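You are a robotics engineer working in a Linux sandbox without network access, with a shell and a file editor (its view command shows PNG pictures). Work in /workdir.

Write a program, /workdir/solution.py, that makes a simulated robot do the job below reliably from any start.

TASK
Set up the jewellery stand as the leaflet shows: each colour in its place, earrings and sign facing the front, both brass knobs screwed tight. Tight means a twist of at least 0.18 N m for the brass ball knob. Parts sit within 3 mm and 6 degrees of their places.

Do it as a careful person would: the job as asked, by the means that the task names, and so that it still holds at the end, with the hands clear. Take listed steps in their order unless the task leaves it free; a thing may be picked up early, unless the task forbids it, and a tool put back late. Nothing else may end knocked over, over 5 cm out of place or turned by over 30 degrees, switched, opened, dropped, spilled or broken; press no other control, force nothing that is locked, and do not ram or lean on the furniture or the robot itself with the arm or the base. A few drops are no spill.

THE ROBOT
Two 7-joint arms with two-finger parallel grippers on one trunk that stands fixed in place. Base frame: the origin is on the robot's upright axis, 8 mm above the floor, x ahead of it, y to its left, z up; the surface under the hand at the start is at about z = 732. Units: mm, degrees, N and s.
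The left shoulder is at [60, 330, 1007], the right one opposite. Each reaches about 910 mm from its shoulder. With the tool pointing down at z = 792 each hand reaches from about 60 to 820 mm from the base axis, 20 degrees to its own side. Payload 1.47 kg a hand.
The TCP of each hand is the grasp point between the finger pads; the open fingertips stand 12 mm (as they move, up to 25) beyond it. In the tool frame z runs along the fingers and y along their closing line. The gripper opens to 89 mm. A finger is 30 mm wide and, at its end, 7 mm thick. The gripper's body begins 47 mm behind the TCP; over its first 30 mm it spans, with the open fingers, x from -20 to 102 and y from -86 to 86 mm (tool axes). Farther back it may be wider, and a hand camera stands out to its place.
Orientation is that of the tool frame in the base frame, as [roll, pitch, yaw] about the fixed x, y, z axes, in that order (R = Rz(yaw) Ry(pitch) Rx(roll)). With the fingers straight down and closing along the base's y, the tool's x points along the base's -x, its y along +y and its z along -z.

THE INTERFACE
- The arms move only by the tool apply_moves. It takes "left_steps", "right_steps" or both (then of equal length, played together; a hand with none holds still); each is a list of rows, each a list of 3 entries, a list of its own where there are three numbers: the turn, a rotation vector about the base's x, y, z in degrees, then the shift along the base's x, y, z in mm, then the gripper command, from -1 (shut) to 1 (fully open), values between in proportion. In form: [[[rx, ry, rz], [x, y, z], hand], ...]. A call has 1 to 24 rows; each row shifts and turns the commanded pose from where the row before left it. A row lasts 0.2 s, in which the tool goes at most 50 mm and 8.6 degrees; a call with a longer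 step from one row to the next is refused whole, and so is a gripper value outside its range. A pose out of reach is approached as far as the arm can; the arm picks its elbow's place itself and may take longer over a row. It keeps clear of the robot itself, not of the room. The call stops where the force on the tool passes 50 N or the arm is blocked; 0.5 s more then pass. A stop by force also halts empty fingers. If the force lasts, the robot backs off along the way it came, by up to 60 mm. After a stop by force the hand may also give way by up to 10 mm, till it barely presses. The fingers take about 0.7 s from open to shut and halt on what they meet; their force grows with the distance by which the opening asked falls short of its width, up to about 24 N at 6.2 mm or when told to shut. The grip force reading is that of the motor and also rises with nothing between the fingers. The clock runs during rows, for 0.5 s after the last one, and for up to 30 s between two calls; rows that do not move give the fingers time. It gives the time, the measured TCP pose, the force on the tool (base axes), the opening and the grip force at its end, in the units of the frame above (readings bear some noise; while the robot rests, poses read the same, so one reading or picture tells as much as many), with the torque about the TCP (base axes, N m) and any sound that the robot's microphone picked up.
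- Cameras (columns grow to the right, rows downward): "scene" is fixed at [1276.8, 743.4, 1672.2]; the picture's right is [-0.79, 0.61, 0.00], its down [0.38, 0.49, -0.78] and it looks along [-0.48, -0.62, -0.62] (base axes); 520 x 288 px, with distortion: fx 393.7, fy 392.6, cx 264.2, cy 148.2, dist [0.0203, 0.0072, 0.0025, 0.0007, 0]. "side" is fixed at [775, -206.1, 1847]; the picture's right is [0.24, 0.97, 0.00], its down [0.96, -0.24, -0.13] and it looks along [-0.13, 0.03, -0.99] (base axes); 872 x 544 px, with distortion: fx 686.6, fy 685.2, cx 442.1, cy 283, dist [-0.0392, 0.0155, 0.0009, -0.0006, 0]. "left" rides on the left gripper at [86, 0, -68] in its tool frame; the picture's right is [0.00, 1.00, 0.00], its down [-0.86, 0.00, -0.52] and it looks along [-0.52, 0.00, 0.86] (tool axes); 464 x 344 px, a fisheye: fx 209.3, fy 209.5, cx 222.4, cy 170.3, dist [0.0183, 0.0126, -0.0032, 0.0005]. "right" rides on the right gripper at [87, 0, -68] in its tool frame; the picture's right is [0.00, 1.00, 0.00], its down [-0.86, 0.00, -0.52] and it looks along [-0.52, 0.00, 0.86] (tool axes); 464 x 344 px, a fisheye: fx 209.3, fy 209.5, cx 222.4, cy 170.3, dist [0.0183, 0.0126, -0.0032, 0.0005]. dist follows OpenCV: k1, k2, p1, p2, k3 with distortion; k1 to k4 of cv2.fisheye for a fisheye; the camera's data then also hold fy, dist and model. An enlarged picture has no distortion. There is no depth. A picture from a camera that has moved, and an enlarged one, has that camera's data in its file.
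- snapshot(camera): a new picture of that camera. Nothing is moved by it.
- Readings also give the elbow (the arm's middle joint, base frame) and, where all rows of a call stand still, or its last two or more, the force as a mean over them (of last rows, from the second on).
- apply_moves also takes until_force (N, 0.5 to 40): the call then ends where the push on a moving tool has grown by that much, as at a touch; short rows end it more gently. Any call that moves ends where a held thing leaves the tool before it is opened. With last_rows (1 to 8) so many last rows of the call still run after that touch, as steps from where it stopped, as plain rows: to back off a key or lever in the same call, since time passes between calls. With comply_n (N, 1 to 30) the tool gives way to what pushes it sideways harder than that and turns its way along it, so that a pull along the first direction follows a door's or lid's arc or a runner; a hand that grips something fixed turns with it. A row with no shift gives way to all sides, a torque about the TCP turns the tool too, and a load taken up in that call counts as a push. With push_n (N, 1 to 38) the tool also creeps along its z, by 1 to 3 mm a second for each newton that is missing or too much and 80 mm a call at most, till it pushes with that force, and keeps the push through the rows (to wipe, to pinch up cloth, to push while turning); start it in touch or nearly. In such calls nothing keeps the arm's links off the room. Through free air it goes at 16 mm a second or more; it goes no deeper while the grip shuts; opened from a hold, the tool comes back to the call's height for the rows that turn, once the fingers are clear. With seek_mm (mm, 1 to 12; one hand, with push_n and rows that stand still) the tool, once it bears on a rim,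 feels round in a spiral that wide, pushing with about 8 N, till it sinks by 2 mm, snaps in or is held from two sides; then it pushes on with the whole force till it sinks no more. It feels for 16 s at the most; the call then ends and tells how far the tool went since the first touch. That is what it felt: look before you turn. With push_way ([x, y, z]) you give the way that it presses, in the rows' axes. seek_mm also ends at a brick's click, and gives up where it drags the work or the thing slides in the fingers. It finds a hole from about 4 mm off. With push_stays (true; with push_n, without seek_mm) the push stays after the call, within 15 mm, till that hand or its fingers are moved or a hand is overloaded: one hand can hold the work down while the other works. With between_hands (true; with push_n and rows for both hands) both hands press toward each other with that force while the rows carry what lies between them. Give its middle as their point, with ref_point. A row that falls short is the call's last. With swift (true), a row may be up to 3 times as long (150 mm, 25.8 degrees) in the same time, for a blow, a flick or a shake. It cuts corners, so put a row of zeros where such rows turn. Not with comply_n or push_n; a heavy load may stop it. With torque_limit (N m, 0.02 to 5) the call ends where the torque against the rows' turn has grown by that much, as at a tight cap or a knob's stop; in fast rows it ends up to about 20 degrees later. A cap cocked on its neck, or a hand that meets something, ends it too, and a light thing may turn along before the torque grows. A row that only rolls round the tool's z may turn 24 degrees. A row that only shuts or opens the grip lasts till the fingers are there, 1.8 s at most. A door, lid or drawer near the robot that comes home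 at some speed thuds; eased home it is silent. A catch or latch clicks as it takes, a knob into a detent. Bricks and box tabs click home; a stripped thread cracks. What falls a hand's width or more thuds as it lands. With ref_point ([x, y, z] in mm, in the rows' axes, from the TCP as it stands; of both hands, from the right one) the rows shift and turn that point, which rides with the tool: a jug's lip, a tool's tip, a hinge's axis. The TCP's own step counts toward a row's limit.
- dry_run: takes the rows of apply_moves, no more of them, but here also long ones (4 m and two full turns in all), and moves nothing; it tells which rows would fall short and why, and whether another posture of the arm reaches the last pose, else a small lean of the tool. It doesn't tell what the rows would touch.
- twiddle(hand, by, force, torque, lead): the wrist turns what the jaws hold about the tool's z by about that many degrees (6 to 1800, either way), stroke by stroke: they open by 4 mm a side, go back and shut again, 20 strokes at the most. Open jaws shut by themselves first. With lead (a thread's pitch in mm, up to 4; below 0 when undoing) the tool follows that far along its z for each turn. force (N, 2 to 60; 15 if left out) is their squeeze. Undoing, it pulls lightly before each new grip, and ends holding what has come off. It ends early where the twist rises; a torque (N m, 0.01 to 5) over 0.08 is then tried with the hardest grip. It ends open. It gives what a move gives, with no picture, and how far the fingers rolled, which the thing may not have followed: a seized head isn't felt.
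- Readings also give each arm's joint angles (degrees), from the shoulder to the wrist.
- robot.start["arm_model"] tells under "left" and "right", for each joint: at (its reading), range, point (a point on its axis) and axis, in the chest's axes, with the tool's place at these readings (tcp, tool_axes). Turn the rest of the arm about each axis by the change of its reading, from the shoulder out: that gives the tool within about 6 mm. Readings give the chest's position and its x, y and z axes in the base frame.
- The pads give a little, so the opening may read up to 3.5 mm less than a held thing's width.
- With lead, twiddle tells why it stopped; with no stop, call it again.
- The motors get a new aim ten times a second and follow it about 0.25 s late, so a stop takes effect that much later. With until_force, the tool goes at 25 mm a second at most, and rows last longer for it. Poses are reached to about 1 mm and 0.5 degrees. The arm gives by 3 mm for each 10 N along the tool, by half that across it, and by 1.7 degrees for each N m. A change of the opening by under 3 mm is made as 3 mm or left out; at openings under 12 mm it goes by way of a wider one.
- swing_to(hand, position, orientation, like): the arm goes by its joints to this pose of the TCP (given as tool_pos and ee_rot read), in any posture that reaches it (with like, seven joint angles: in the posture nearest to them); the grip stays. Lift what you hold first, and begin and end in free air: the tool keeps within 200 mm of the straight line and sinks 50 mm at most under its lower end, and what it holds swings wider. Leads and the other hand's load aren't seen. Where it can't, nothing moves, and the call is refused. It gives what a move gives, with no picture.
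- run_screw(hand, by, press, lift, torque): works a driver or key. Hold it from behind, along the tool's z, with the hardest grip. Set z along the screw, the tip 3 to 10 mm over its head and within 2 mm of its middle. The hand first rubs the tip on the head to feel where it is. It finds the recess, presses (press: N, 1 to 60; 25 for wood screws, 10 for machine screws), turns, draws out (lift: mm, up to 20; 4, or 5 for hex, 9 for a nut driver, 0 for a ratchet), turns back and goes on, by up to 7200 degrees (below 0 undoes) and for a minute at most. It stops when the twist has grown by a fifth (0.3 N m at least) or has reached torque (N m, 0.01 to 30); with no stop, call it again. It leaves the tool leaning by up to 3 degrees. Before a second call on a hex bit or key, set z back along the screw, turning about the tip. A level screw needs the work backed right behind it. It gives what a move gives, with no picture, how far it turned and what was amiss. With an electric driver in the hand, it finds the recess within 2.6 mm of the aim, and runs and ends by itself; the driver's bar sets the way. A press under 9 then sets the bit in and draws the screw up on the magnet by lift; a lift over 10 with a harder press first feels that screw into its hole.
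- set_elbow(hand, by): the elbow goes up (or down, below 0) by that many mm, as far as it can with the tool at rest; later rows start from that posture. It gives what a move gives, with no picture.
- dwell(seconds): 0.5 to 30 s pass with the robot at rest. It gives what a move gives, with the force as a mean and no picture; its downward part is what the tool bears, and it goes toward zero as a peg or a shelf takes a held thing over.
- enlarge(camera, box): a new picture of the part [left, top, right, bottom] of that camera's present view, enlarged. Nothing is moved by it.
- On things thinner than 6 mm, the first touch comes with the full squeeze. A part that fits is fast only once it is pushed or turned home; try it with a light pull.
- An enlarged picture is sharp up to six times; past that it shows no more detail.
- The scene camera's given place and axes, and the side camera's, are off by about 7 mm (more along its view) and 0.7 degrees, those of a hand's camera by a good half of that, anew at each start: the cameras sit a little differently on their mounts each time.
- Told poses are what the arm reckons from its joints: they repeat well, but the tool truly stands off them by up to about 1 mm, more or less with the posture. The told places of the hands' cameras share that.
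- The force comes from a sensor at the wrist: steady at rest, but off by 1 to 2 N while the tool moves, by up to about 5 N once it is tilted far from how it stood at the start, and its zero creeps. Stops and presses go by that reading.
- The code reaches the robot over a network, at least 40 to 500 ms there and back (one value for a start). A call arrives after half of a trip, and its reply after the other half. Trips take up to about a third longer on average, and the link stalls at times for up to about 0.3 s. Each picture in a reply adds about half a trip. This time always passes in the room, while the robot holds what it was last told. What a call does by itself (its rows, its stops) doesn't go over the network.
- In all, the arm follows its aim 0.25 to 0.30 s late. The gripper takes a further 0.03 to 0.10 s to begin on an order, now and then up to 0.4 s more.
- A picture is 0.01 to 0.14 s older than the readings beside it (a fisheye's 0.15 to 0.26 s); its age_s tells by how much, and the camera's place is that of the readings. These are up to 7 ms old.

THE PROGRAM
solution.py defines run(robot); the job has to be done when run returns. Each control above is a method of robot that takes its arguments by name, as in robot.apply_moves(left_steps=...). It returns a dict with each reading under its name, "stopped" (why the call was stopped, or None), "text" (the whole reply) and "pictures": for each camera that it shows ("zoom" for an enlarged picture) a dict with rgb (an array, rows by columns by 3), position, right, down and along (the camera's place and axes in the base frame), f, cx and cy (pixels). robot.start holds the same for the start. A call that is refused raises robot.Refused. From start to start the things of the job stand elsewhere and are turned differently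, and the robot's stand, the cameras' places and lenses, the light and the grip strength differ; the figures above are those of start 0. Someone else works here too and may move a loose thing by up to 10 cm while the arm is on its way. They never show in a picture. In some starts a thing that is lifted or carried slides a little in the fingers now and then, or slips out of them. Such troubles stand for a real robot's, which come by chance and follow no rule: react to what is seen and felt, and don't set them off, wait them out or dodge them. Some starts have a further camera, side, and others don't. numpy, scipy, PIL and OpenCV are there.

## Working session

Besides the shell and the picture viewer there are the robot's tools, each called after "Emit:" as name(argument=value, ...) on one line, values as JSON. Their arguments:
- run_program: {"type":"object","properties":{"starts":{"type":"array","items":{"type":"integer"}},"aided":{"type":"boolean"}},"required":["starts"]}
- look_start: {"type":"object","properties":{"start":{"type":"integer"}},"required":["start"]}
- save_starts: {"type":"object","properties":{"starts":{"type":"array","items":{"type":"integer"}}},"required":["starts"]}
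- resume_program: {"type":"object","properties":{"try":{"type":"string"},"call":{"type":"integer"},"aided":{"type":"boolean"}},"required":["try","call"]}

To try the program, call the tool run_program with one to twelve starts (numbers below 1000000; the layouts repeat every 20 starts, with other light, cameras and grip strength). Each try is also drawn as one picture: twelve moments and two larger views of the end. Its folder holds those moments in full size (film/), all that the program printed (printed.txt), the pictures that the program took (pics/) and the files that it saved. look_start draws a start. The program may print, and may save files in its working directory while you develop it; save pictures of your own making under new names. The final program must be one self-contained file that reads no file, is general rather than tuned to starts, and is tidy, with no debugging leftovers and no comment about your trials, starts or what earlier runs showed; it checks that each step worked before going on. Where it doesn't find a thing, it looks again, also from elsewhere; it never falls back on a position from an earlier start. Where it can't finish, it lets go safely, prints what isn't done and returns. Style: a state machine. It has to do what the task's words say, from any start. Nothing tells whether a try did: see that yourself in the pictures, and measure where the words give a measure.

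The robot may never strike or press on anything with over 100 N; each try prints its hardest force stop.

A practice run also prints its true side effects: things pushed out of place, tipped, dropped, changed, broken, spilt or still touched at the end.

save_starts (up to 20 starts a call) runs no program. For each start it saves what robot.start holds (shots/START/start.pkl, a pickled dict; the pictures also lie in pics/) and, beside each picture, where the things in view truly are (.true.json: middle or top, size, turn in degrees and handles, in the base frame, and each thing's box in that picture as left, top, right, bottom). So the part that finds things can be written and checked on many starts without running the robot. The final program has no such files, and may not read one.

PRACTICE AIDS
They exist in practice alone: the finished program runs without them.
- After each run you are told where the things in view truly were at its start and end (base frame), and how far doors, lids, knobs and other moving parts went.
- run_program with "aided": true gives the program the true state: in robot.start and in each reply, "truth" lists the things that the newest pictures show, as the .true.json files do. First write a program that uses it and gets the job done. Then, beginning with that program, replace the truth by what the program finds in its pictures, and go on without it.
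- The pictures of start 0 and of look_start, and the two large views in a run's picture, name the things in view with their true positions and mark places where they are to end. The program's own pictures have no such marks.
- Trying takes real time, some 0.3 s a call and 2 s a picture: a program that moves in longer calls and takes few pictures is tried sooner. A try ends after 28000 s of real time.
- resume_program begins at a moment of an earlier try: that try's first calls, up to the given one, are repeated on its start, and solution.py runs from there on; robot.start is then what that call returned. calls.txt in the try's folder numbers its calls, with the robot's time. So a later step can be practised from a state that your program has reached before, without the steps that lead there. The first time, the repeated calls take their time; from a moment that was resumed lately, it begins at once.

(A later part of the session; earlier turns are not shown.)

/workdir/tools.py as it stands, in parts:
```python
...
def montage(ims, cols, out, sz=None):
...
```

```bash
cd /workdir && cat src/35_scene.py; cat dbg.py; cat x.py
```

```text
# ---------------------------------------------------------------------------
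# The scene: where things are, and how they are found in pictures
# ---------------------------------------------------------------------------

SURE, LIKELY, FAINT = 0.6, 0.45, 0.3


@dataclass(eq=False)
class Thing:
    kind: str
    colour: str
    pose: np.ndarray = None

    @property
    def shape(self):
        return SHAPES[self.kind]

    @property
    def middle(self):
        return apply(self.pose, self.shape.middle)

    def __str__(self):
        return f"{self.colour} {self.kind}"


def centred(shape, orientation, point):
    """The pose with that orientation that has the shape's middle at the point."""
    return shift(*(point - apply(orientation, shape.middle))) @ orientation


@functools.lru_cache(maxsize=None)
def attitudes(kind, leaning):
    """The orientations in which to look for a part: those in which it rests, or all that there are."""
    def round_trip(period, step):
        return np.linspace(0, period, max(1, round(period / step)), endpoint=False)

    if leaning:
        return [turn(yaw * Z) @ turn(tilt * Y) @ turn(spin * Z) for tilt in range(10, 180, 20)
                for yaw in round_trip(360, 20 / np.sin(np.radians(tilt))) for spin in round_trip(SYMMETRY[kind], 22)]
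    step = np.clip(np.degrees(4 / SHAPES[kind].radius), 4, 20)
    return [turn(yaw * Z) @ turn(tilt * Y) for tilt, period in RESTS[kind] for yaw in round_trip(period, step)]


class Scene:
    def __init__(self):
        self.table = NOMINAL_TABLE
        self.fixed = {kind: Thing(kind, "grey" if "tray" in kind else "cream") for kind in (*BOARDS, "leaflet")}
        self.plinth, self.leaflet = self.fixed["plinth"], self.fixed["leaflet"]
        self.boards = [self.fixed[kind] for kind in BOARDS]
        kinds = {"post": ["gold"] * 2, "bridge": ["walnut"], "knob": ["gold"] * 2, "cone": ["grey"] * 3,
                 **LEAFLET_COLOURS, "sign": ["black"]}
        self.parts = [Thing(kind, colour) for kind, colours in kinds.items() for colour in colours]

    def known(self, *but):
        return [t for t in (*self.fixed.values(), *self.parts) if t.pose is not None and t not in but]

    def solids(self, *but):
        return [(thing.shape, thing.pose) for thing in self.known(*but)]

    def without(self, *parts):
        scene = copy.copy(self)
        scene.parts = [part for part in self.parts if part not in parts]
        return scene

    @property
    def row(self):
        """The plinth's frame, turned round if need be so that its x points away from the robot."""
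        return self.plinth.pose @ turn(180 * Z * (self.plinth.pose[0, 0] < 0))

    def places(self, kind):
        """The poses in which the stand holds parts of a kind."""
        return [self.plinth.pose @ shift(*place) for place in PLACES[kind]]

    def is_built_in(self, part):
        return part.pose is not None and any(norm((place - part.pose)[:3, 3]) < 7 for place in self.places(part.kind))

    def borne(self, kind, place):
        """Whether the part that bears a place on the stand is there already."""
        return FITS[kind][0] == "plinth" or any(
            part.kind == FITS[kind][0] and self.is_built_in(part)
            and part.shape.distance(apply(inverse(part.pose), place[None, :3, 3]))[0] < 7 for part in self.parts)

    def tray_of(self, kind):
        return self.fixed["frame tray" if kind in ("post", "bridge", "knob", "cone") else "jewellery tray"]

    def tray_seats(self, kind):
        """The poses in which their tray holds parts of a kind."""
        return [self.tray_of(kind).pose @ shift(*place) for place in TRAY_SEATS.get(kind, ())]

    def ground(self, points):
        """The height of the table, tray or plinth under each point."""
        heights = np.full(len(points), self.table)
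        for board in self.known(self.leaflet, *self.parts):
            local = apply(inverse(board.pose), points)
            for corners in board.shape.corners:
                over = ((local > corners.min(0)) & (local < corners.max(0)))[:, :2].all(1)
                heights[over] = board.pose[2, 3] + corners[:, 2].max()
        return heights

    def board_under(self, pose):
        return next((board for board in self.boards
                     if (np.abs(apply(inverse(board.pose), pose[:3, 3])) < board.shape.half_size)[:2].all()), None)

    def gap_below(self, shape, pose):
        points = apply(pose, np.vstack([shape.cloud, shape.points]))
        return float((points[:, 2] - self.ground(points)).min())

    def landings(self, shape, orientation, picture, ray):
        """The poses along a line of sight in which a shape touches the table, a tray or the plinth."""
        lowest = self.table - apply(centred(shape, orientation, np.zeros(3)), shape.cloud)[:, 2].min()
        poses = [centred(shape, orientation, picture.at_height(ray, lowest + level))
                 for level in np.arange(0, PLINTH_TOP + 1, 2)]
        return [pose for pose in poses if abs(self.gap_below(shape, pose)) < 1.5] or poses[:1]

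    def tidied(self, thing, pose):
        """The plainest of the poses that look the same: flat on the ground if nearly so, a round part's y level."""
        shape = thing.shape
        if thing.kind in ("ring", "bridge") and pose[2, 2] < 0:
            pose = pose @ turn(180 * Y, shape.middle)
        if tilt_of(pose) < 60 / shape.radius and thing.kind in STANDING:
            pose = turn(swing(pose[:3, 2], Z), apply(pose, shape.middle)) @ pose
        if abs(self.gap_below(shape, pose)) < 2.4:
            pose = shift(z=-self.gap_below(shape, pose)) @ pose
        if SYMMETRY[thing.kind]:
            return pose
        board = min(self.boards, key=lambda b: b.shape.distance(apply(inverse(b.pose), pose[None, :3, 3]))[0])
        level = np.cross(Z, pose[:3, 2]) if tilt_of(pose) > 8 else board.pose[:3, 1]
        return pose @ turn((heading(level @ pose[:3, :3]) - 90) * Z)

    def rate(self, thing, pose, pictures):
        """How well the pictures bear out that a thing has this pose (0 to 1)."""
        solids = self.solids(thing)
        scores, weights = np.transpose([likeness(p, thing.shape, thing.colour, pose, solids) for p in pictures])
        return float(scores @ weights / max(weights.sum(), 0.5))

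    def overlaps(self, thing, pose):
        points = apply(pose, thing.shape.middle + 0.8 * (thing.shape.points - thing.shape.middle))
        return any((shape.distance(apply(inverse(place), points)) < 0).mean() > 0.3
                   for shape, place in self.solids(thing, *self.boards))

    def find_fixed(self, thing, pictures, middle, reach, yaws):
        """Look for the plinth, a tray or the leaflet. Returns how well the best pose is borne out, and that pose."""
        shape, guesses = thing.shape, []
        middle = np.array([*middle[:2], self.table + shape.middle[2]])
        for picture in pictures:
            finder = Finder(picture, middle, reach + shape.radius, 4.0)
            slid = [(*finder.slide(shape, thing.colour, centred(shape, turn(yaw * Z), middle), reach), yaw)
                    for yaw in yaws]
            guesses += [centred(shape, turn(yaw * Z), picture.at_height(ray, middle[2]))
                        for _, ray, yaw in sorted(slid, key=lambda entry: -entry[0])[:2]]
        solids, rise = self.solids(thing), 20 if thing is self.plinth else 2
        poses = [fit(pictures, shape, guess, solids, 16, rise) for guess in guesses]
        if thing is self.plinth:
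            poses += [pose @ turn(180 * Z) for pose in poses]

        def support(pose):
            scores, counts = np.transpose([edge_support(p, shape, fit([p], shape, pose, solids, 4, 10, 1), solids)
                                           for p in pictures])
            return float(scores @ counts / max(counts.sum(), 120))

        return max(((support(pose), pose) for pose in poses), key=lambda entry: entry[0])

    def find_leaflet(self, pictures):
        """Look for the leaflet, which stands between the robot and the plinth."""
        shape = self.leaflet.shape

        def support(pose, slack):
            scores, counts = np.transpose([edge_support(picture, shape, pose, [], slack) for picture in pictures])
            return float(scores @ counts / max(counts.sum(), 60))

        guesses = [self.row @ shift(x, y) @ turn(yaw * Z) for x in range(-230, -110, 20)
                   for y in range(-120, 121, 30) for yaw in (-8, 0, 8)]
        guesses.sort(key=lambda pose: -support(pose, 8))
        poses = [fit(pictures, shape, guess, [], 16, 0.1) for guess in guesses[:8]]
        return max(((support(pose, 2), pose) for pose in poses), key=lambda entry: entry[0])

    def guesses(self, thing, picture, middle, reach, orientations, spots):
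        """Scores and rough poses of a loose part that a picture may show within reach mm of a point."""
        shape, found = thing.shape, []
        middle, near = np.array([*middle[:2], self.table + TRAY_TOP]), max(18.0, 0.8 * shape.radius)
        finder = Finder(picture, middle, reach + shape.radius, max(1.0, shape.radius / 60),
                        self.solids(thing, *self.boards))
        for pixel in finder.spots(thing.colour, near, spots):
            point = picture.at_height(finder.view.ray(pixel), middle[2] + 5)
            slid = [(*finder.slide(shape, thing.colour, centred(shape, o, point), near), o) for o in orientations]
            slid.sort(key=lambda entry: -entry[0])
            least = 0.8 * slid[0][0]
            for _ in range(3):
                found += slid[:1]
                slid = [entry for entry in slid if entry[0] > least and angle(entry[2][:3, 2], found[-1][2][:3, 2]) > 35]
        found.sort(key=lambda entry: -entry[0])
        distinct = [(score, ray, o) for rank, (score, ray, o) in enumerate(found)
                    if not any(angle(ray, other) < 0.7 and angle(o[:3, 2], p[:3, 2]) < 10 for _, other, p in found[:rank])]
        return [(score, pose) for score, ray, orientation in distinct[:8]
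                for pose in self.landings(shape, orientation, picture, ray)]

    def best_of(self, thing, poses, pictures):
        rated = [(self.rate(thing, pose, pictures), pose) for pose in poses if not self.overlaps(thing, pose)]
        return max(rated, key=lambda entry: entry[0], default=(0.0, None))

    def find_in(self, thing, pictures, seat):
        """Look for a part in a seat, in which it has some play. Returns the best rating and its pose."""
        guesses = [seat @ turn(lean * Y, 5 * Z) for lean in both_ways([SLOT_PLAY] * (thing.kind in SLOTTED))]
        guesses += [shift(z=5) @ seat] * (thing.kind == "knob")
        return self.best_of(thing, [fit(pictures, thing.shape, guess, self.solids(thing), near, 0.7, 1.5, 3.0)
                                    for guess in guesses for near in (1.6, 4)], pictures)

    def find_seated(self, thing, pictures, middle, reach):
        """Look for a part in the seats near a point. Returns the best rating and its pose."""
        return max((self.find_in(thing, pictures, seat) for seat in self.tray_seats(thing.kind) + self.places(thing.kind)
                    if norm((seat[:3, 3] - middle)[:2]) < reach and not self.overlaps(thing, seat)),
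                   key=lambda entry: entry[0], default=(0.0, None))

    def turned_round(self, thing, pictures):
        """Whether the pictures show a card or the sign facing the other way than its pose says."""
        rating = self.rate(thing, thing.pose, pictures)
        return SYMMETRY[thing.kind] == 360 and self.rate(thing, thing.pose @ turn(180 * Z), pictures) > 1.12 * rating

    def find_loose(self, thing, pictures, middle, reach, leaning=False):
        """Look for a part that rests, or leans on something, near a point. Returns the best rating and its pose."""
        spots, solids = 3 if leaning else 30 if thing.colour in ("grey", "black") else 8, self.solids(thing)
        guesses = [guess for picture in pictures
                   for guess in self.guesses(thing, picture, middle, reach, attitudes(thing.kind, leaning), spots)]
        guesses = [pose for _, pose in sorted(guesses, key=lambda entry: -entry[0])]
        level = [fit(pictures, thing.shape, pose, solids, 2.5, 0.7, 1.0) for pose in guesses[:12] if not leaning]
        tilted = [fit(pictures, thing.shape, pose, solids, 4, 3.0, 12.0) for pose in guesses[:12 if leaning else 3]]
        return self.best_of(thing, level + tilted, pictures)

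    def find(self, thing, pictures, middle, reach):
        """Look for a part within reach mm of a point, in the likelier poses first. Returns a rating and the pose."""
        best = self.find_seated(thing, pictures, middle, reach)
        for leaning, enough in ((False, LIKELY), (True, SURE)):
            if best[0] > enough:
                break
            score, pose = self.find_loose(thing, pictures, middle, reach, leaning)
            if score > best[0] + 0.04 * leaning:
                best = score, pose
        return best

    def room(self, shape, pose, *but, most=12.0):
        """The gap between a shape and the table and the things on it, measured up to most mm."""
        gap = min(most, apply(pose, shape.cloud)[:, 2].min() - self.table)
        for thing in self.known(*but):
            doubt = 4.0 * (thing is self.leaflet)
            if gap > -1:
                gap = gap_between((shape, pose), (thing.shape, thing.pose), gap + doubt) - doubt
        return gap

    def in_the_way(self, part, poses):
        """The other parts that a part would touch in any of these poses, except those that it is built onto."""
        return [other for other in self.known(part, *self.fixed.values())
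                if (other.kind == part.kind or not self.is_built_in(other))
                and any(gap_between((part.shape, pose), (other.shape, other.pose), 3) < 3 for pose in poses)]

    def overshadowed(self):
        """The low parts beside the plinth, which the finished frame would make hard to reach."""
        return [part for part in self.known(*self.fixed.values()) if not self.board_under(part.pose)
                and apply(part.pose, part.shape.cloud)[:, 2].max() < self.table + PLINTH_TOP + 1
                and gap_between((part.shape, part.pose), (self.plinth.shape, self.plinth.pose), 45) < 45]

    def room_for_balls(self, middles, radii, *but):
        """The same for each of several sets of balls."""
        points = middles.reshape(-1, 3)
        gaps = [points[:, 2] - self.table] + [
            thing.shape.distance(apply(inverse(thing.pose), points)) if thing.shape.radius > 50
            else norm(points - thing.middle) - thing.shape.radius for thing in self.known(*but)]
        return (np.min(gaps, axis=0).reshape(middles.shape[:2]) - radii).min(1)

    def anchor(self, board, pictures, *but):
        """Measure a board afresh and shift what lies on it along. Returns that shift, or None if the board is gone."""
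        solids = self.solids(board)
        pose = fit(pictures, board.shape, board.pose, solids, 6, 3 if board is self.plinth else 0.01, spin=2)
        if max(edge_support(picture, board.shape, pose, solids)[0] for picture in pictures) < LIKELY:
            return None
        change = pose @ inverse(board.pose)
        for thing in [board] + [part for part in self.known(*self.fixed.values(), *but) if self.board_under(part.pose) is board]:
            thing.pose = change @ thing.pose
        return change

    def true_place(self, kind, place, pictures):
        """A place on the stand, corrected for the play of the part that bears it."""
        bearer = FITS[kind][0]
        if bearer == "plinth":
            return place
        drawn = min(self.places(bearer), key=lambda pose: norm((pose - place)[:3, 3]))
        solids = self.solids(*(part for part in self.parts if part.kind == bearer))
        return fit(pictures, SHAPES[bearer], drawn, solids, 1.6, 0.01, spin=0.5) @ inverse(drawn) @ place

    def calibrate(self, cameras, views, finger_views):
        """Measure how the cameras sit on the hands, together with the place of the plinth."""
        def nudge(values):
            return shift(*values[:3]) @ turn(values[3:6])

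        def as_seen(picture, pose_of):
            first, eye = 6 * cameras.index(picture.camera), picture.pose
            return lambda values: eye @ inverse(nudge(values[first:])) @ inverse(eye) @ pose_of(values)

        def plinth_pose(values):
            return shift(*values[12:15]) @ self.plinth.pose @ turn(values[15] * Z)

        for reach in (6, 1.6):
            sights = [(view, self.plinth.shape, as_seen(view, plinth_pose), self.solids(self.plinth)) for view in views]
            sights += [(view, finger_shape(view.opening), as_seen(view, lambda _, tool=view.tool: tool), None)
                       for view in finger_views]
            result = adjust(sights, [4, 4, 4, 0.6, 0.6, 0.6] * 2 + [10, 10, 10, 2], reach)
            for index, camera in enumerate(cameras):
                camera.mount = camera.mount @ nudge(result[6 * index:])
            self.plinth.pose = plinth_pose(result)
        self.table = self.plinth.pose[2, 3]
        for tray in self.boards[1:]:
            tray.pose[2, 3] = self.table
            tray.pose = fit(views, tray.shape, tray.pose, self.solids(tray), 10, 0.01)

    def balance_colours(self, picture):
        """Take the camera's colour cast from the nearer tray, which is plain grey."""
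        tray = min(self.boards[1:], key=lambda board: norm(board.middle - picture.eye))
        points = apply(tray.pose, list(itertools.product(range(-90, 91, 10), range(-120, 121, 10), [TRAY_TOP])))
        grey = np.maximum(np.median(sample(picture.rgb, picture.project(points)[None])[0], axis=0), 1)
        picture.camera.gains = np.float32(grey[1] / grey)
import pickle,time,os,sys
np.set_printoptions(precision=1,suppress=True,linewidth=200)
LOG=open('log.txt','w');CALLS=[0];PICS=[];OLD={}
def log(*a): print(*a,file=LOG,flush=True)
def d(a,b): return np.r_[(b-a)[:3,3],turn_between(a,b)]
_call=Link.call
def call(self,name,**k):
    CALLS[0]+=1;r=_call(self,name,**k)
    snd=[l for l in r['text'].split('\n') if l.lower().startswith(('sound','heard','micro'))]
    if r.get('stopped') or snd: log('   call',CALLS[0],name,r.get('stopped'),snd)
    return r
Link.call=call
def keep(f):
    def g(self,*a):
        p=f(self,*a);p.n=CALLS[0];p.side=self.side;PICS.append(p);return p
    return g
Hand.zoom=keep(Hand.zoom);Hand.snapshot=keep(Hand.snapshot)
_fit=fit
def fit(pictures,shape,pose,blockers,*a,**k):
    r=_fit(pictures,shape,pose,blockers,*a,**k);who=sys._getframe(1).f_code.co_name
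    if who.startswith('on_') or who in('anchor','true_place'):
        nm=[n for n,s in SHAPES.items() if s is shape][0];m=shift(*shape.middle)
        fr=_fit(pictures,shape,r,blockers,1.6,5,3,3)
        log('   fit',who,nm,d(pose@m,r@m),'sup',np.array([100*edge_support(p,shape,r,blockers)[0] for p in pictures]).round(),'free',d(r@m,fr@m))
    return r
_find_in=Scene.find_in
def find_in(self,t,pics,seat):
    s,p=_find_in(self,t,pics,seat)
    if sys._getframe(1).f_code.co_name.startswith('on_'): log('   fit find_in',t,'%.2f'%s,None if p is None else d(seat,p))
    return s,p
Scene.find_in=find_in
ONLY=None
_survey=Job.on_survey
def on_survey(self):
    r=_survey(self)
    if ONLY: self.steps=[s for s in self.steps if s.kind in ONLY]
    return r
Job.on_survey=on_survey
_regrip=Hand.regrip
def regrip(self,p):
    old=self.grip;r=_regrip(self,p);m=shift(*self.held.shape.middle)
    log('   regrip',r,d(old@m,self.grip@m),'sup %.2f'%edge_support(p,self.held.shape,self.held.pose,self.scene.solids(self.held))[0]);return r
Hand.regrip=regrip
_press=Hand.press
def press(self,*a):
    t=self.tool;_press(self,*a);log('   press',d(t,self.tool)[:3],self.reading('force'))
Hand.press=press
def save(job,state):
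    sc=job.scene;pics=[]
    for p in PICS:
        im=np.ascontiguousarray(p.shot['rgb'][:,:,::-1])
        for t in sc.known():
            _,px,_=p.outline(t.shape,t.pose,sc.solids(t))
            for u,v in np.round(px).astype(int): im[v,u]=(0,0,255) if t.colour not in('red','pink') else (255,255,0)
        cv2.imwrite('o%04d_%s.png'%(p.n,job.last),im)
        pics.append((p.n,p.side,p.opening,p.shot))
    PICS.clear();OLD.setdefault(CALLS[0],[]).extend(pics);pics=OLD[CALLS[0]];link=job.hands[0].link;keepers=link.robot,link.readings;link.robot=None;link.readings={k:v for k,v in link.readings.items() if k not in('pictures','text')}
    with open('j%04d.pkl'%CALLS[0],'wb') as f: Pk(f).dump((job,state.name if state else None,pics))
    link.robot,link.readings=keepers
class Pk(pickle.Pickler):
    def persistent_id(self,o): return o.__name__ if isinstance(o,type) and globals().get(o.__name__) is o else None
class Un(pickle.Unpickler):
    def persistent_load(self,n): return globals()[n]
class Stop(Exception): pass
def traced(name):
    f=getattr(Job,name)
    def g(self):
        self.last=name[3:]+'_'+self.step.kind+('X' if self.step.keep_off else str(self.step.index));t0=time.process_time();old=self.part.pose if self.part else None
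        if STOP(self,name[3:]): raise Stop()
        try: r=f(self)
        except Setback as e: log(CALLS[0],self.last,'SETBACK',e);save(self,State.RECOVER);raise
        x='';h=self.hand;p=self.part
        if name=='on_survey': x=[self.scene.table,self.scene.plinth.middle]+[d(h.camera.told,h.camera.mount) for h in self.hands]+[str(p) for p in self.scene.parts if p.pose is None]
        if name=='on_locate': x=str(p),p.middle,'tilt %.0f'%angle(p.pose[:3,2],Z),'' if old is None else d(old,p.pose)[:3]
        if name=='on_plan' and r==State.APPROACH: m=self.move;x=m.hand.side,'cost %.1f'%m.cost,'drag'*m.drags,'goal' if m.put.station.goal else m.put.station.pose[:3,3],'lean %.0f/%.0f tilt %.0f'%(angle(self.tool_for_pick()[:3,2],-Z),angle((m.put.station.pose@m.put.variant@m.grasp.pose)[:3,2],-Z),tilt_of(m.put.station.pose@m.put.variant)),m.pick.opening,m.put.opening
        if name=='on_mount': x=h.side,len(self.stroke),'lean %.0f'%angle(self.stroke[0][:3,2],-Z)
        if name=='on_tighten': x=r.name,self.turned
        if name in('on_grasp','on_carry'): x=h.opening,h.reading('grasp_force'),h.reading('force')
        if name=='on_seat': x=r.name,d(self.tool_over(self.target,0),h.tool),h.reading('force')
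        if name=='on_verify': x=self.step.done,apply(inverse(self.place(self.step)),p.middle)-p.shape.middle,turn_between(np.eye(4),inverse(self.place(self.step))@p.pose)
        if name not in('on_choose','on_release','on_screw','on_approach','on_carry','on_align') or r==State.CARRY: log(CALLS[0],self.last,*x,'%.0fs'%(time.process_time()-t0))
        save(self,r);return r
    setattr(Job,name,g)
STOP=lambda job,name:False
RESUME=None
def AFTER(job): pass
def run(robot):
    for n in dir(Job):
        if n.startswith('on_'): traced(n)
    t0=time.time()
    if RESUME:
        job,state,_=Un(open('/workdir/runs/%s/j%04d.pkl'%RESUME,'rb')).load();state=State[state];CALLS[0]=RESUME[1]
        link=job.hands[0].link;link.robot,link.readings=robot,dict(robot.start)
    else: job,state=Job(robot),State.SURVEY
    try: job.run(state)
    except Stop: AFTER(job)
    print('real %.0f s, cpu %.0f s'%(time.time()-t0,time.process_time()))
ONLY=('card','pad','sign')
_judge=Job.judge
def judge(self,o):
    r=_judge(self,o)
    if self.step.done and self.step.kind in SLOTTED and self.step.attempts<2: self.step.done=False;return State.PLAN
    return r
Job.judge=judge
```

```bash
cd /workdir && cat src/30_pictures.py
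```

```text
# ---------------------------------------------------------------------------
# Pictures, and fitting shapes to their edges
# ---------------------------------------------------------------------------


def told_pose(shot):
    pose = shift(*shot["position"])
    pose[:3, :3] = Rotation.from_matrix(np.c_[shot["right"], shot["down"], shot["along"]]).as_matrix()
    return pose


class Camera:
    """A hand camera: its lens, its place on the tool as told and as measured, and its colour cast."""

    def __init__(self, shot, tool):
        self.told = inverse(tool) @ told_pose(shot)
        self.mount = self.told.copy()
        self.gains = np.ones(3, np.float32)
        self.wide = Picture(shot, self)


class Picture:
    """A picture of a hand camera. Blockers are the (shape, pose) pairs of the hand itself."""

    def __init__(self, shot, camera, opening=OPEN):
        self.camera, self.opening, self.aim = camera, opening, np.eye(4)
        self.tool = told_pose(shot) @ inverse(camera.told)
        self.blockers = [(hand_shape(round(opening), False), self.tool)]
        self.develop(shot)

    def develop(self, shot):
        self.shot, self.tints = shot, {}
        self.rgb = cv2.GaussianBlur(np.asarray(shot["rgb"], np.float32), (0, 0), 0.7)
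        self.size = np.array(self.rgb.shape[1::-1])
        self.slopes = [cv2.Sobel(self.rgb, -1, dx, 1 - dx, scale=1 / 8) for dx in (1, 0)]
        lit = (self.rgb.min(2) > 8) & (self.rgb.max(2) < 250)
        self.grain = max(0.3, float(np.median(norm(self.slopes[0])[lit])) if lit.any() else 0)

    @property
    def pose(self):
        return self.tool @ self.camera.mount @ self.aim

    @property
    def eye(self):
        return self.pose[:3, 3]

    def lens(self, points):
        """Pixels of points given in the camera's frame."""
        shot = self.shot
        if shot.get("model") == "fisheye":
            off_axis = np.maximum(norm(points[..., :2]), 1e-9)
            theta = np.arctan2(off_axis, points[..., 2])
            scale = theta * np.polyval([*shot["dist"][::-1], 1], np.minimum(theta, 1.6) ** 2) / off_axis
        else:
            scale = 1 / np.maximum(points[..., 2], 1.0)
        return points[..., :2] * scale[..., None] * [shot["f"], shot.get("fy", shot["f"])] + [shot["cx"], shot["cy"]]

    def project(self, points):
        return self.lens(apply(inverse(self.pose), points))

    def covers(self, pixels, border=3):
        inside = ((pixels >= border) & (pixels <= self.size - 1 - border)).all(-1)
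        if self.shot.get("model") == "fisheye":
            inside &= norm(pixels - [self.shot["cx"], self.shot["cy"]]) < 1.08 * self.shot["f"]
        return inside

    def ray(self, pixel):
        shot = self.shot
        flat = (np.asarray(pixel, float) - [shot["cx"], shot["cy"]]) / [shot["f"], shot.get("fy", shot["f"])]
        if shot.get("model") == "fisheye":
            theta = np.linspace(0, 1.5, 200)
            bent = theta * np.polyval([*shot["dist"][::-1], 1], theta ** 2)
            flat = unit(flat) * np.tan(np.interp(norm(flat), bent, theta))[..., None]
        return unit(np.insert(flat, 2, 1, axis=-1)) @ self.pose[:3, :3].T

    def at_height(self, ray, z):
        return self.eye + ray * (z - self.eye[2]) / min(ray[2], -0.05)

    def scale(self, point):
        """Pixels for each mm at a point."""
        across = unit(np.cross(point - self.eye, self.pose[:3, 1]))
        return max(0.05, float(norm(self.project(point + across) - self.project(point))))

    def free(self, points, blockers):
        """Which of the points are in the picture and hidden by nothing."""
        seen = self.covers(self.project(points))
        if not seen.any():
            return seen
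        eye, middle = self.eye, points.mean(0)
        spread, line = norm(points - middle).max(), unit(middle - eye)
        for grown, group in ((1.0, self.blockers), (-0.5, blockers)):
            for shape, pose in group:
                if norm(np.cross(apply(pose, shape.middle) - eye, line)) < 1.3 * spread + shape.radius:
                    back = inverse(pose)
                    seen[seen] = ~shape.hides(apply(back, points[seen]), apply(back, eye), grown)
        return seen

    def outline(self, shape, pose, blockers):
        """The visible edge points of a shape: in its own frame, as pixels, and their normals."""
        to_camera = inverse(self.pose) @ pose
        eye = inverse(to_camera)[:3, 3]
        points, tangents = shape.edges(eye)
        seen = ~shape.hides(points, eye, -0.12) & (np.abs((unit(points - eye) * tangents).sum(1)) < 0.97)
        points, tangents = points[seen], tangents[seen]
        if blockers is None:
            seen = self.covers(self.lens(apply(to_camera, points)))
        else:
            seen = self.free(apply(pose, points), blockers)
        points, tangents = points[seen], tangents[seen]
        pixels = self.lens(apply(to_camera, points))
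        along = unit(self.lens(apply(to_camera, points + 0.1 * tangents)) - pixels)
        return points, pixels, along[:, ::-1] * [1, -1]

    def silhouette(self, shape, pose, border):
        """A mask of the pixels that a shape covers, and the pixel at the mask's upper left corner."""
        pieces = [self.project(apply(pose, corners)) for corners in shape.corners]
        corner = np.floor(np.clip(np.vstack(pieces).min(0), -self.size, self.size)).astype(int) - border
        size = np.clip(np.vstack(pieces).max(0), corner, 2 * self.size).astype(int) + border + 2 - corner
        mask = np.zeros(size[::-1], np.uint8)
        for pixels in pieces:
            cv2.fillConvexPoly(mask, cv2.convexHull(np.int32(8 * np.clip(pixels - corner, -1e4, 1e4))), 1, shift=3)
        return mask, corner

    def tint(self, colour):
        """How well each pixel matches a colour (0 to 1)."""
        if colour not in self.tints:
            hue, saturation, value = cv2.split(cv2.cvtColor(self.rgb * self.camera.gains, cv2.COLOR_RGB2HSV))
            saturation = saturation * np.clip((254 - self.rgb.min(2)) / 20, 0, 1)
            wanted, tolerance, least, most = COLOURS[colour]
            match = np.clip(2.5 - 2 * np.abs((hue - wanted + 180) % 360 - 180) / tolerance, 0, 1)
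            match *= np.clip(0.5 + np.minimum(saturation - least, most - saturation) / 0.07, 0, 1)
            if colour == "black":
                match *= np.clip(2.5 - 4 * value / np.median(value), 0, 1)
            self.tints[colour] = match.astype(np.float32)
        return self.tints[colour]

    def from_above(self, middle, half, cell):
        """The picture redrawn on the level plane round a point, with pixels of cell mm."""
        result, count = copy.copy(self), int(half / cell)
        looking_down = shift(*self.eye) @ turn(180 * X)
        result.aim = inverse(self.pose) @ looking_down
        x, y, height = apply(inverse(looking_down), middle) / cell
        rows, columns = cell * np.mgrid[-count:count + 1, -count:count + 1]
        points = middle + np.dstack([columns, -rows, 0 * rows])
        smooth = cv2.GaussianBlur(np.float32(self.shot["rgb"]), (0, 0), max(0.1, 0.35 * cell * self.scale(middle)))
        result.develop({"rgb": sample(smooth, self.project(points)), "f": height, "cx": count - x, "cy": count - y})
        coarse = points[::4, ::4]
        seen = np.float32(self.free(coarse.reshape(-1, 3), [])).reshape(coarse.shape[:2])
        return result, cv2.erode(cv2.resize(seen, tuple(result.size)), np.ones((5, 5)))

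    def edges_near(self, pixels, normals, reach):
        """Offsets along the normals at which the picture has edges, and how clear each is (0 to 1)."""
        steps = np.arange(-np.ceil(reach) - 1, np.ceil(reach) + 2)
        spots = pixels[:, None] + steps[None, :, None] * normals[:, None]
        slope_u, slope_v, colour = (sample(image, spots) for image in (*self.slopes, self.rgb))
        nu, nv = normals[:, 0, None, None], normals[:, 1, None, None]
        across, along = norm(slope_u * nu + slope_v * nv), norm(slope_v * nu - slope_u * nv)
        before, here, after = across[:, :-2], across[:, 1:-1], across[:, 2:]
        peak = (here >= before) & (here > after) & (here > 2.5 * self.grain) & (here > 1.7 * along[:, 1:-1])
        offsets = steps[1:-1] + np.clip(0.5 * (before - after) / np.minimum(before + after - 2 * here, -1e-6), -1, 1)
        faint = 2.5 * self.grain + 0.012 * norm(colour[:, 1:-1])
        return offsets, peak * here / (here + faint)


def sample(image, pixels):
    return cv2.remap(image, np.clip(pixels, -1e4, 1e4).astype(np.float32), None, cv2.INTER_LINEAR,
                     borderMode=cv2.BORDER_REPLICATE)


def adjust(sights, spreads, reach):
    """Find the parameters that lay shapes on the edges in pictures.

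    Each sight is (picture, shape, pose as a function of the parameters, blockers). The parameters
    start at zero and are believed to lie within their spreads; edges are sought within reach mm.
    """
    spreads = np.asarray(spreads, float)
    values = np.zeros(len(spreads))
    nudges = 0.01 * np.eye(len(spreads))
    for width in [w for w in (16, 10, 6, 4, 2.5, 1.6, 1.0, 0.6) if w <= reach] + [0.4]:
        matches = []
        for picture, shape, pose_of, blockers in sights:
            pose = pose_of(values)
            points, pixels, normals = picture.outline(shape, pose, blockers)
            if len(points):
                span = max(1.5, width * picture.scale(apply(pose, points.mean(0))))
                offsets, clear = picture.edges_near(pixels, normals, min(span, 60))
                matches.append((picture, pose_of, points, pixels, normals, span, offsets, clear))
        for narrowing in (0.6, 0.45, 0.35):
            matrix, vector = np.diag(spreads ** -2), -values * spreads ** -2
            for picture, pose_of, points, pixels, normals, span, offsets, clear in matches:
                to_camera = inverse(picture.pose)
                poses = np.array([to_camera @ pose_of(v) for v in (values, *(values + nudges))])
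                seen = picture.lens(points @ poses[:, :3, :3].transpose(0, 2, 1) + poses[:, None, :3, 3])
                moved = ((seen - pixels) * normals).sum(2)
                gaps = offsets - moved[0][:, None]
                trust = clear * np.exp(-0.5 * (gaps / (narrowing * span)) ** 2)
                best = np.arange(len(points)), trust.argmax(1)
                slopes = (moved[1:] - moved[0]) / 0.01
                weighted = slopes * trust[best] / max(1.0, 0.5 * span) ** 2
                matrix += weighted @ slopes.T
                vector += weighted @ gaps[best]
            values += np.linalg.solve(matrix, vector)
    return values


def edge_support(picture, shape, pose, blockers, slack=0.3):
    """How well the picture's edges bear out a pose (0 to 1), and on how many points that rests."""
    points, pixels, normals = picture.outline(shape, pose, blockers)
    if not len(points):
        return 0.0, 0
    span = max(0.8, slack * picture.scale(apply(pose, points.mean(0))))
    offsets, clear = picture.edges_near(pixels, normals, 2.5 * span)
    return float((np.minimum(1.4 * clear, 1) * np.exp(-0.5 * (offsets / span) ** 2)).max(1).mean()), len(points)


def fit(pictures, shape, pose, blockers, reach=4.0, rise=3.0, tilt=0.01, spin=10.0):
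    """Refine a pose. Rise, tilt and spin tell how far its height and its angles may be off."""
    middle = apply(pose, shape.middle)

    def pose_of(values):
        return shift(*values[:3]) @ turn(values[3:], middle) @ pose

    sights = [(picture, shape, pose_of, blockers) for picture in pictures]
    return pose_of(adjust(sights, [2 * reach, 2 * reach, rise, tilt, tilt, spin], reach))


def likeness(picture, shape, colour, pose, blockers):
    """How well a picture shows a thing at a pose (0 to 1), and how much the picture can tell about it."""
    support, count = edge_support(picture, shape, pose, blockers, 0.4)
    mask, corner = picture.silhouette(shape, pose, 1)
    pixels = np.argwhere(mask)[::max(1, int(mask.sum()) // 150), ::-1] + corner
    if count < 8 or not len(pixels):
        return 0.0, 0.0
    back, middle = inverse(pose), apply(pose, shape.middle)
    depths = norm(middle - picture.eye) + np.linspace(-1, 1, 15) * shape.radius
    along = picture.eye + picture.ray(pixels)[:, None] * depths[:, None]
    inside = np.maximum(shape.distance(apply(back, along).reshape(-1, 3)), 0).reshape(len(pixels), -1)
    seen = picture.free(along[np.arange(len(pixels)), inside.argmin(1)] + 1.5 * Z, blockers)
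    if not seen.any():
        return 0.0, 0.0
    where = tuple(pixels[seen, ::-1].T)
    glare = picture.rgb[where].min(1) > 225
    score = support * min(1.0, 0.2 + 1.5 * np.maximum(picture.tint(colour)[where], 0.4 * glare).mean())
    trim = apply(pose, shape.trim[~shape.hides(shape.trim, apply(back, picture.eye), -0.12)])
    body = cv2.convexHull(np.float32(picture.project(apply(pose, shape.corners[0]))))
    trim = [pixel for pixel in picture.project(trim[picture.free(trim, blockers)])
            if cv2.pointPolygonTest(body, tuple(pixel), True) > 2]
    if trim:
        score *= 1.12 - 0.24 * sample(picture.tint(colour), np.array([trim])).mean()
    return score, seen.mean() * min(3.0, picture.scale(middle))


class Finder:
    """Slides the outlines of shapes over a picture that has been redrawn from above."""

    BINS = 12

    def __init__(self, picture, middle, half, cell, blockers=()):
        self.view, seen = picture.from_above(middle, half, cell)
        self.cell, self.pad = cell, int(self.view.size[0])
        self.seen = np.pad(seen, self.pad)
        for shape, pose in blockers:
            mask, (left, top) = self.view.silhouette(shape, pose, 0)
            window = self.seen[top + self.pad:, left + self.pad:][:len(mask), :mask.shape[1]]
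            window *= 1 - mask[:len(window), :window.shape[1]]
        (slope_u, slope_v), layers = self.view.slopes, []
        faint = 2.5 * self.view.grain + 0.02 * norm(self.view.rgb)
        for phase in np.arange(self.BINS) * np.pi / self.BINS:
            cosine, sine = np.float32([np.cos(phase), np.sin(phase)])
            across, along = norm(slope_u * cosine + slope_v * sine), norm(slope_v * cosine - slope_u * sine)
            clear = cv2.GaussianBlur((across > 2.8 * along) * across ** 2 / (across ** 2 + faint ** 2), (0, 0), 0.6)
            layers.append(np.pad(clear, self.pad) * self.seen)
        self.edges = np.float32(layers)
        self.edges -= cv2.blur(self.edges.mean(0), (15, 15))
        self.tints = {}

    def tint(self, colour):
        if colour not in self.tints:
            self.tints[colour] = np.pad(self.view.tint(colour), self.pad) * self.seen
        return self.tints[colour]

    def spots(self, colour, apart, most):
        """The pixels round which there is most of a colour together with edges."""
        weight = cv2.GaussianBlur(self.tint(colour) * self.edges.max(0), (0, 0), 0.4 * apart / self.cell)
        weight, found = weight[self.pad:-self.pad, self.pad:-self.pad].copy(), []
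        while len(found) < most and weight.max() > 0.02:
            found.append(np.unravel_index(weight.argmax(), weight.shape)[::-1])
            cv2.circle(weight, found[-1], int(apart / self.cell), 0, -1)
        return found

    def slide(self, shape, colour, pose, reach, blockers=None):
        """The best match within reach mm of a pose, and the line of sight on which the shape's middle then lies."""
        _, pixels, normals = self.view.outline(shape, pose, blockers)
        span, rim = int(reach / self.cell), max(2, int(4 / self.cell))
        mask, corner = self.view.silhouette(shape, pose, rim)
        left, top = corner + self.pad - span
        patch = self.tint(colour)[max(top, 0):top + len(mask) + 2 * span, max(left, 0):left + mask.shape[1] + 2 * span]
        if len(pixels) < 8 or patch.shape != (len(mask) + 2 * span, mask.shape[1] + 2 * span):
            return 0.0, -Z
        bins = np.round(np.arctan2(normals[:, 1], normals[:, 0]) * self.BINS / np.pi).astype(int) % self.BINS
        scores = np.zeros((2 * span + 1,) * 2, np.float32)
        for layer, (u, v) in zip(bins, np.round(pixels).astype(int) + self.pad):
            scores += self.edges[layer, v - span:v + span + 1, u - span:u + span + 1]
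        around = cv2.dilate(mask, np.ones((2 * rim + 1,) * 2)) - mask
        kernel = np.float32(mask / max(1, mask.sum()) - 0.5 * around / max(1, around.sum()))
        scores = scores / len(pixels) + 0.5 * cv2.matchTemplate(patch, kernel, cv2.TM_CCORR)
        moved = np.array(np.unravel_index(scores.argmax(), scores.shape)[::-1]) - span
        return float(scores.max()), self.view.ray(self.view.project(apply(pose, shape.middle)) + moved)
```

```bash
cd /workdir && grep -H "regrip True" runs/0[12]*/log.txt | sed 's/runs\///;s/\/log.txt//' | head -70; ls runs/026_start42/ | grep align | head -40
```

```text
025_start26:   regrip True [-0.1 -0.  -0.  -0.2  9.2 -0. ] sup 0.89
025_start26:   regrip True [-2.4  1.  12.4  0.2 -9.7  0.9] sup 0.70
025_start26:   regrip True [-3.8  2.9  9.  -0.9 -9.   2.3] sup 0.70
025_start26:   regrip True [-5.9  2.2  9.5 -1.4 -7.7  1.5] sup 0.72
025_start26:   regrip True [-7.   2.8  7.1 -1.6 -7.4  1.3] sup 0.71
025_start26:   regrip True [-7.8  1.5  7.4 -1.3 -7.3  0.8] sup 0.73
025_start26:   regrip True [-8.8  2.   5.3 -1.4 -7.2  0.3] sup 0.78
025_start26:   regrip True [-8.7  0.9  5.1 -1.1 -7.3 -0.1] sup 0.75
025_start45:   regrip True [-3.1  0.3  2.  -0.7 -0.6 -0.2] sup 0.86
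025_start45:   regrip True [  4.    0.   -1.8  -0.3 -14.5   0.3] sup 0.88
025_start45:   regrip True [  3.8   0.   -2.   -0.6 -14.5   0.2] sup 0.87
026_start42:   regrip True [-15.8  -1.9  -5.    0.5 -22.4   0.2] sup 0.83
026_start42:   regrip True [10.2  1.9 -0.5  0.3 13.8 -0.2] sup 0.89
026_start42:   regrip True [ 0.6 -0.1  1.1 -0.2  7.5 -0.1] sup 0.81
026_start42:   regrip True [ 0.6 -0.2  1.1 -0.3  7.6  0.1] sup 0.83
026_start47:   regrip True [-3.3 -0.2  1.6 -0.1 -0.1 -0.3] sup 0.85
026_start47:   regrip True [7.3 0.4 0.  0.  1.6 0.2] sup 0.85
026_start47:   regrip True [ 0.8 -0.4  0.5  1.8 -4.   1.2] sup 0.73
026_start51:   regrip True [ -5.7  -0.   -3.2  -0.5 -17.4   0.7] sup 0.80
026_start51:   regrip True [ 4.9 -0.8 -7.5  0.4  1.4 -0. ] sup 0.93
026_start51:   regrip True [ 5.2 -0.1  0.  -0.1  1.9  0.5] sup 0.79
026_start51:   regrip True [ -8.    0.1  -3.1  -0.1 -14.    0.4] sup 0.89
026_start51:   regrip True [12.3  0.6 -7.1 -1.5 27.5 -0. ] sup 0.75
026_start51:   regrip True [-3.6 -1.7  1.9  1.2  0.5  2.9] sup 0.77
026_start51:   regrip True [-4.4 -0.1  2.4  0.6  0.4 -1. ] sup 0.73
026_start51:   regrip True [  9.9   1.3 -16.6   0.1  -1.7  -0.5] sup 0.78
026_start51:   regrip True [-5.6 -0.8  8.9  0.   1.6  0.5] sup 0.86
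026_start51:   regrip True [ -0.4  -0.3   2.7  -0.2 -28.3   0.6] sup 0.87
026_start51:   regrip True [-1.5  0.  -2.2 -1.3 -8.5  1.1] sup 0.90
026_start56:   regrip True [ 3.2 -0.7 -0.7 -0.2  1.1  0.3] sup 0.86
026_start56:   regrip True [ 14.8  -0.5  -3.7   1.  -11.1  -1.1] sup 0.80
026_start56:   regrip True [ 5.3 -0.4  0.4  1.2  2.2 -0.5] sup 0.63
026_start56:   regrip True [ -3.7  -0.3   4.6   1.3 -12.3  -0.4] sup 0.72
026_start56:   regrip True [ 2.9 -0.4  0.7  1.2  0.9  0.1] sup 0.68
026_start56:   regrip True [ 3.2 -0.4  0.8  1.3  0.3  0.4] sup 0.65
026_start56:   regrip True [ -1.4   0.2 -12.5   0.4  15.5   0.7] sup 0.74
026_start56:   regrip True [-6.1  1.   0.2 -0.1 -1.2 -1.8] sup 0.64
026_start56:   regrip True [-1.3  0.1  0.  -0.5 -4.8  0.4] sup 0.64
026_start56:   regrip True [ 5.4 -0.2 -3.6  0.3  6.6 -0. ] sup 0.73
026_start56:   regrip True [13.2  1.1  1.6 -0.2  1.5 -0.4] sup 0.77
026_start56:   regrip True [ 4.6 -1.2  0.5  0.2  2.8  1.2] sup 0.80
o0053_align_card0.png
o0054_align_card0.png
o0074_align_card0.png
o0075_align_card0.png
o0102_align_card1.png
o0103_align_card1.png
o0117_align_card1.png
o0118_align_card1.png
o0138_align_card1.png
o0139_align_card1.png
o0159_align_card1.png
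o0160_align_card1.png
o0181_align_card2.png
o0182_align_card2.png
o0190_align_card2.png
o0191_align_card2.png
o0199_align_card2.png
o0200_align_card2.png
o0202_align_card2.png
o0203_align_card2.png
o0211_align_card2.png
o0212_align_card2.png
o0214_align_card2.png
o0215_align_card2.png
o0223_align_card2.png
o0224_align_card2.png
o0232_align_card2.png
o0233_align_card2.png
o0241_align_card2.png
o0242_align_card2.png
o0250_align_card2.png
o0251_align_card2.png
o0259_align_card2.png
o0260_align_card2.png
o0268_align_card2.png
o0269_align_card2.png
o0288_align_card2.png
o0289_align_card2.png
o0309_align_pad0.png
o0310_align_pad0.png
```

```bash
cd /workdir && cat dev.py mo.py ed.py build.py; head -5 runs/026_start42/calls.txt
```

```text
from tools import *
import time,sys,os
np.set_printoptions(precision=2,suppress=True,linewidth=170)
def load(g,upto=99):
    for f in sorted(glob.glob('/workdir/src/*.py')):
        if int(os.path.basename(f)[:2])<=upto: exec(compile(open(f).read(),f,'exec'),g)
def draw(pic,items,z=1,col=(0,0,255)):
    im=cv2.resize(np.ascontiguousarray(pic.shot['rgb'][:,:,::-1]),None,fx=z,fy=z,interpolation=cv2.INTER_CUBIC)
    for it in items:
        _,px,_=pic.outline(it[0],it[1],it[2] if len(it)>2 else [])
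        for u,v in np.round((px+.5)*z-.5).astype(int): im[v:v+1+(z>1.5),u:u+1+(z>1.5)]=col
    return im
def toolpose(r,h):
    T=np.eye(4);T[:3,:3]=Rot.from_euler('xyz',r[h+'_ee_rot'],degrees=True).as_matrix();T[:3,3]=r[h+'_tool_pos'];return T
def offline(g,run,name='s.pkl'):
    s=int(run.split('start')[1].split('/')[0]);S=pickle.load(open(f'{run}/{name}','rb'));sc=g['Scene']();sc.table=S['table']
    for k,t in sc.fixed.items(): t.pose=S['fixed'][k]
    for t,p in zip(sc.parts,S['parts']): t.pose=p
    st=S.get('start') or pickle.load(open(f'shots/{s}/start.pkl','rb'))
    cams={h:g['Camera'](st['pictures'][h],toolpose(st,h)) for h in('left','right')}
    for c,m in zip(cams.values(),S['cams']): c.mount,c.gains=m
    return sc,cams,lambda n,h,w=88.9:g['Picture'](loadpic(glob.glob(f'{run}/pics/{n:03d}*.png')[0]),cams[h],w)
def jobat(g,run,n):
    class Un(pickle.Unpickler):
        def persistent_load(self,k): return g[k]
    f=[f for f in sorted(glob.glob(f'/workdir/runs/{run}/j*.pkl')) if int(f[-8:-4])>=n][0]
    job,state,pics=Un(open(f,'rb')).load();cam={h.side:h.camera for h in job.hands}
    return job,{k:g['Picture'](shot,cam[side],w) for k,side,w,shot in pics}
def d(a,b): return np.r_[(b-a)[:3,3],Rot.from_matrix(b[:3,:3]@a[:3,:3].T).as_rotvec(degrees=True)]
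from tools import *
import sys
fs=[f for a in sys.argv[3:] for f in sorted(glob.glob(a))]
ims=[]
for f in fs:
    im=cv2.imread(f);z=int(sys.argv[2]);im=cv2.resize(im,(z,int(z*im.shape[0]/im.shape[1])),interpolation=cv2.INTER_AREA)
    cv2.putText(im,f.split('/')[-1][:-4],(2,12),0,.45,(255,0,0),1);ims.append(im)
montage(ims,int(sys.argv[1]),'v/a.png')
import glob
def path(p): return glob.glob(f'/workdir/src/{p}_*.py')[0] if isinstance(p,int) else p
def sub(p,a,b):
    p=path(p);s=open(p).read();assert a in s,(p,a);open(p,'w').write(s.replace(a,b))
def between(p,a,b,new):
    p=path(p);s=open(p).read();i=s.index(a);j=s.index(b,i+1) if b else len(s);open(p,'w').write(s[:i]+new+s[j:])
import glob,sys
parts=[open(f).read().strip('\n') for f in sorted(glob.glob('/workdir/src/*.py'))+sys.argv[1:]]
open('/workdir/solution.py','w').write('\n\n\n'.join(parts)+'\n')
compile(open('/workdir/solution.py').read(),'solution.py','exec')
1 1.1 s apply_moves
2 4.6 s swing_to
3 5.7 s apply_moves
4 9.2 s swing_to
5 12.6 s apply_moves
```

```bash
cd /workdir && python3 - <<'E'
import glob,cv2
from tools import *
ims=[]
for run,ns in (('026_start42',(53,102,181,190)),('026_start47',()),('026_start56',())):
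    if not ns:
        al=sorted(glob.glob(f'runs/{run}/o*align_sign*'))[:4:2]
        ns=[int(a.split('/')[-1][1:5]) for a in al]
    for n in ns:
        f=glob.glob(f'runs/{run}/pics/{n:03d}*.png')
        im=cv2.imread(f[0]);cv2.putText(im,f'{run} {n}',(2,12),0,.45,(255,0,0),1);ims.append(im)
montage(ims,4,'v/a.png')
E
```

```text
Traceback (most recent call last):
  File "<stdin>", line 10, in <module>
IndexError: list index out of range
```

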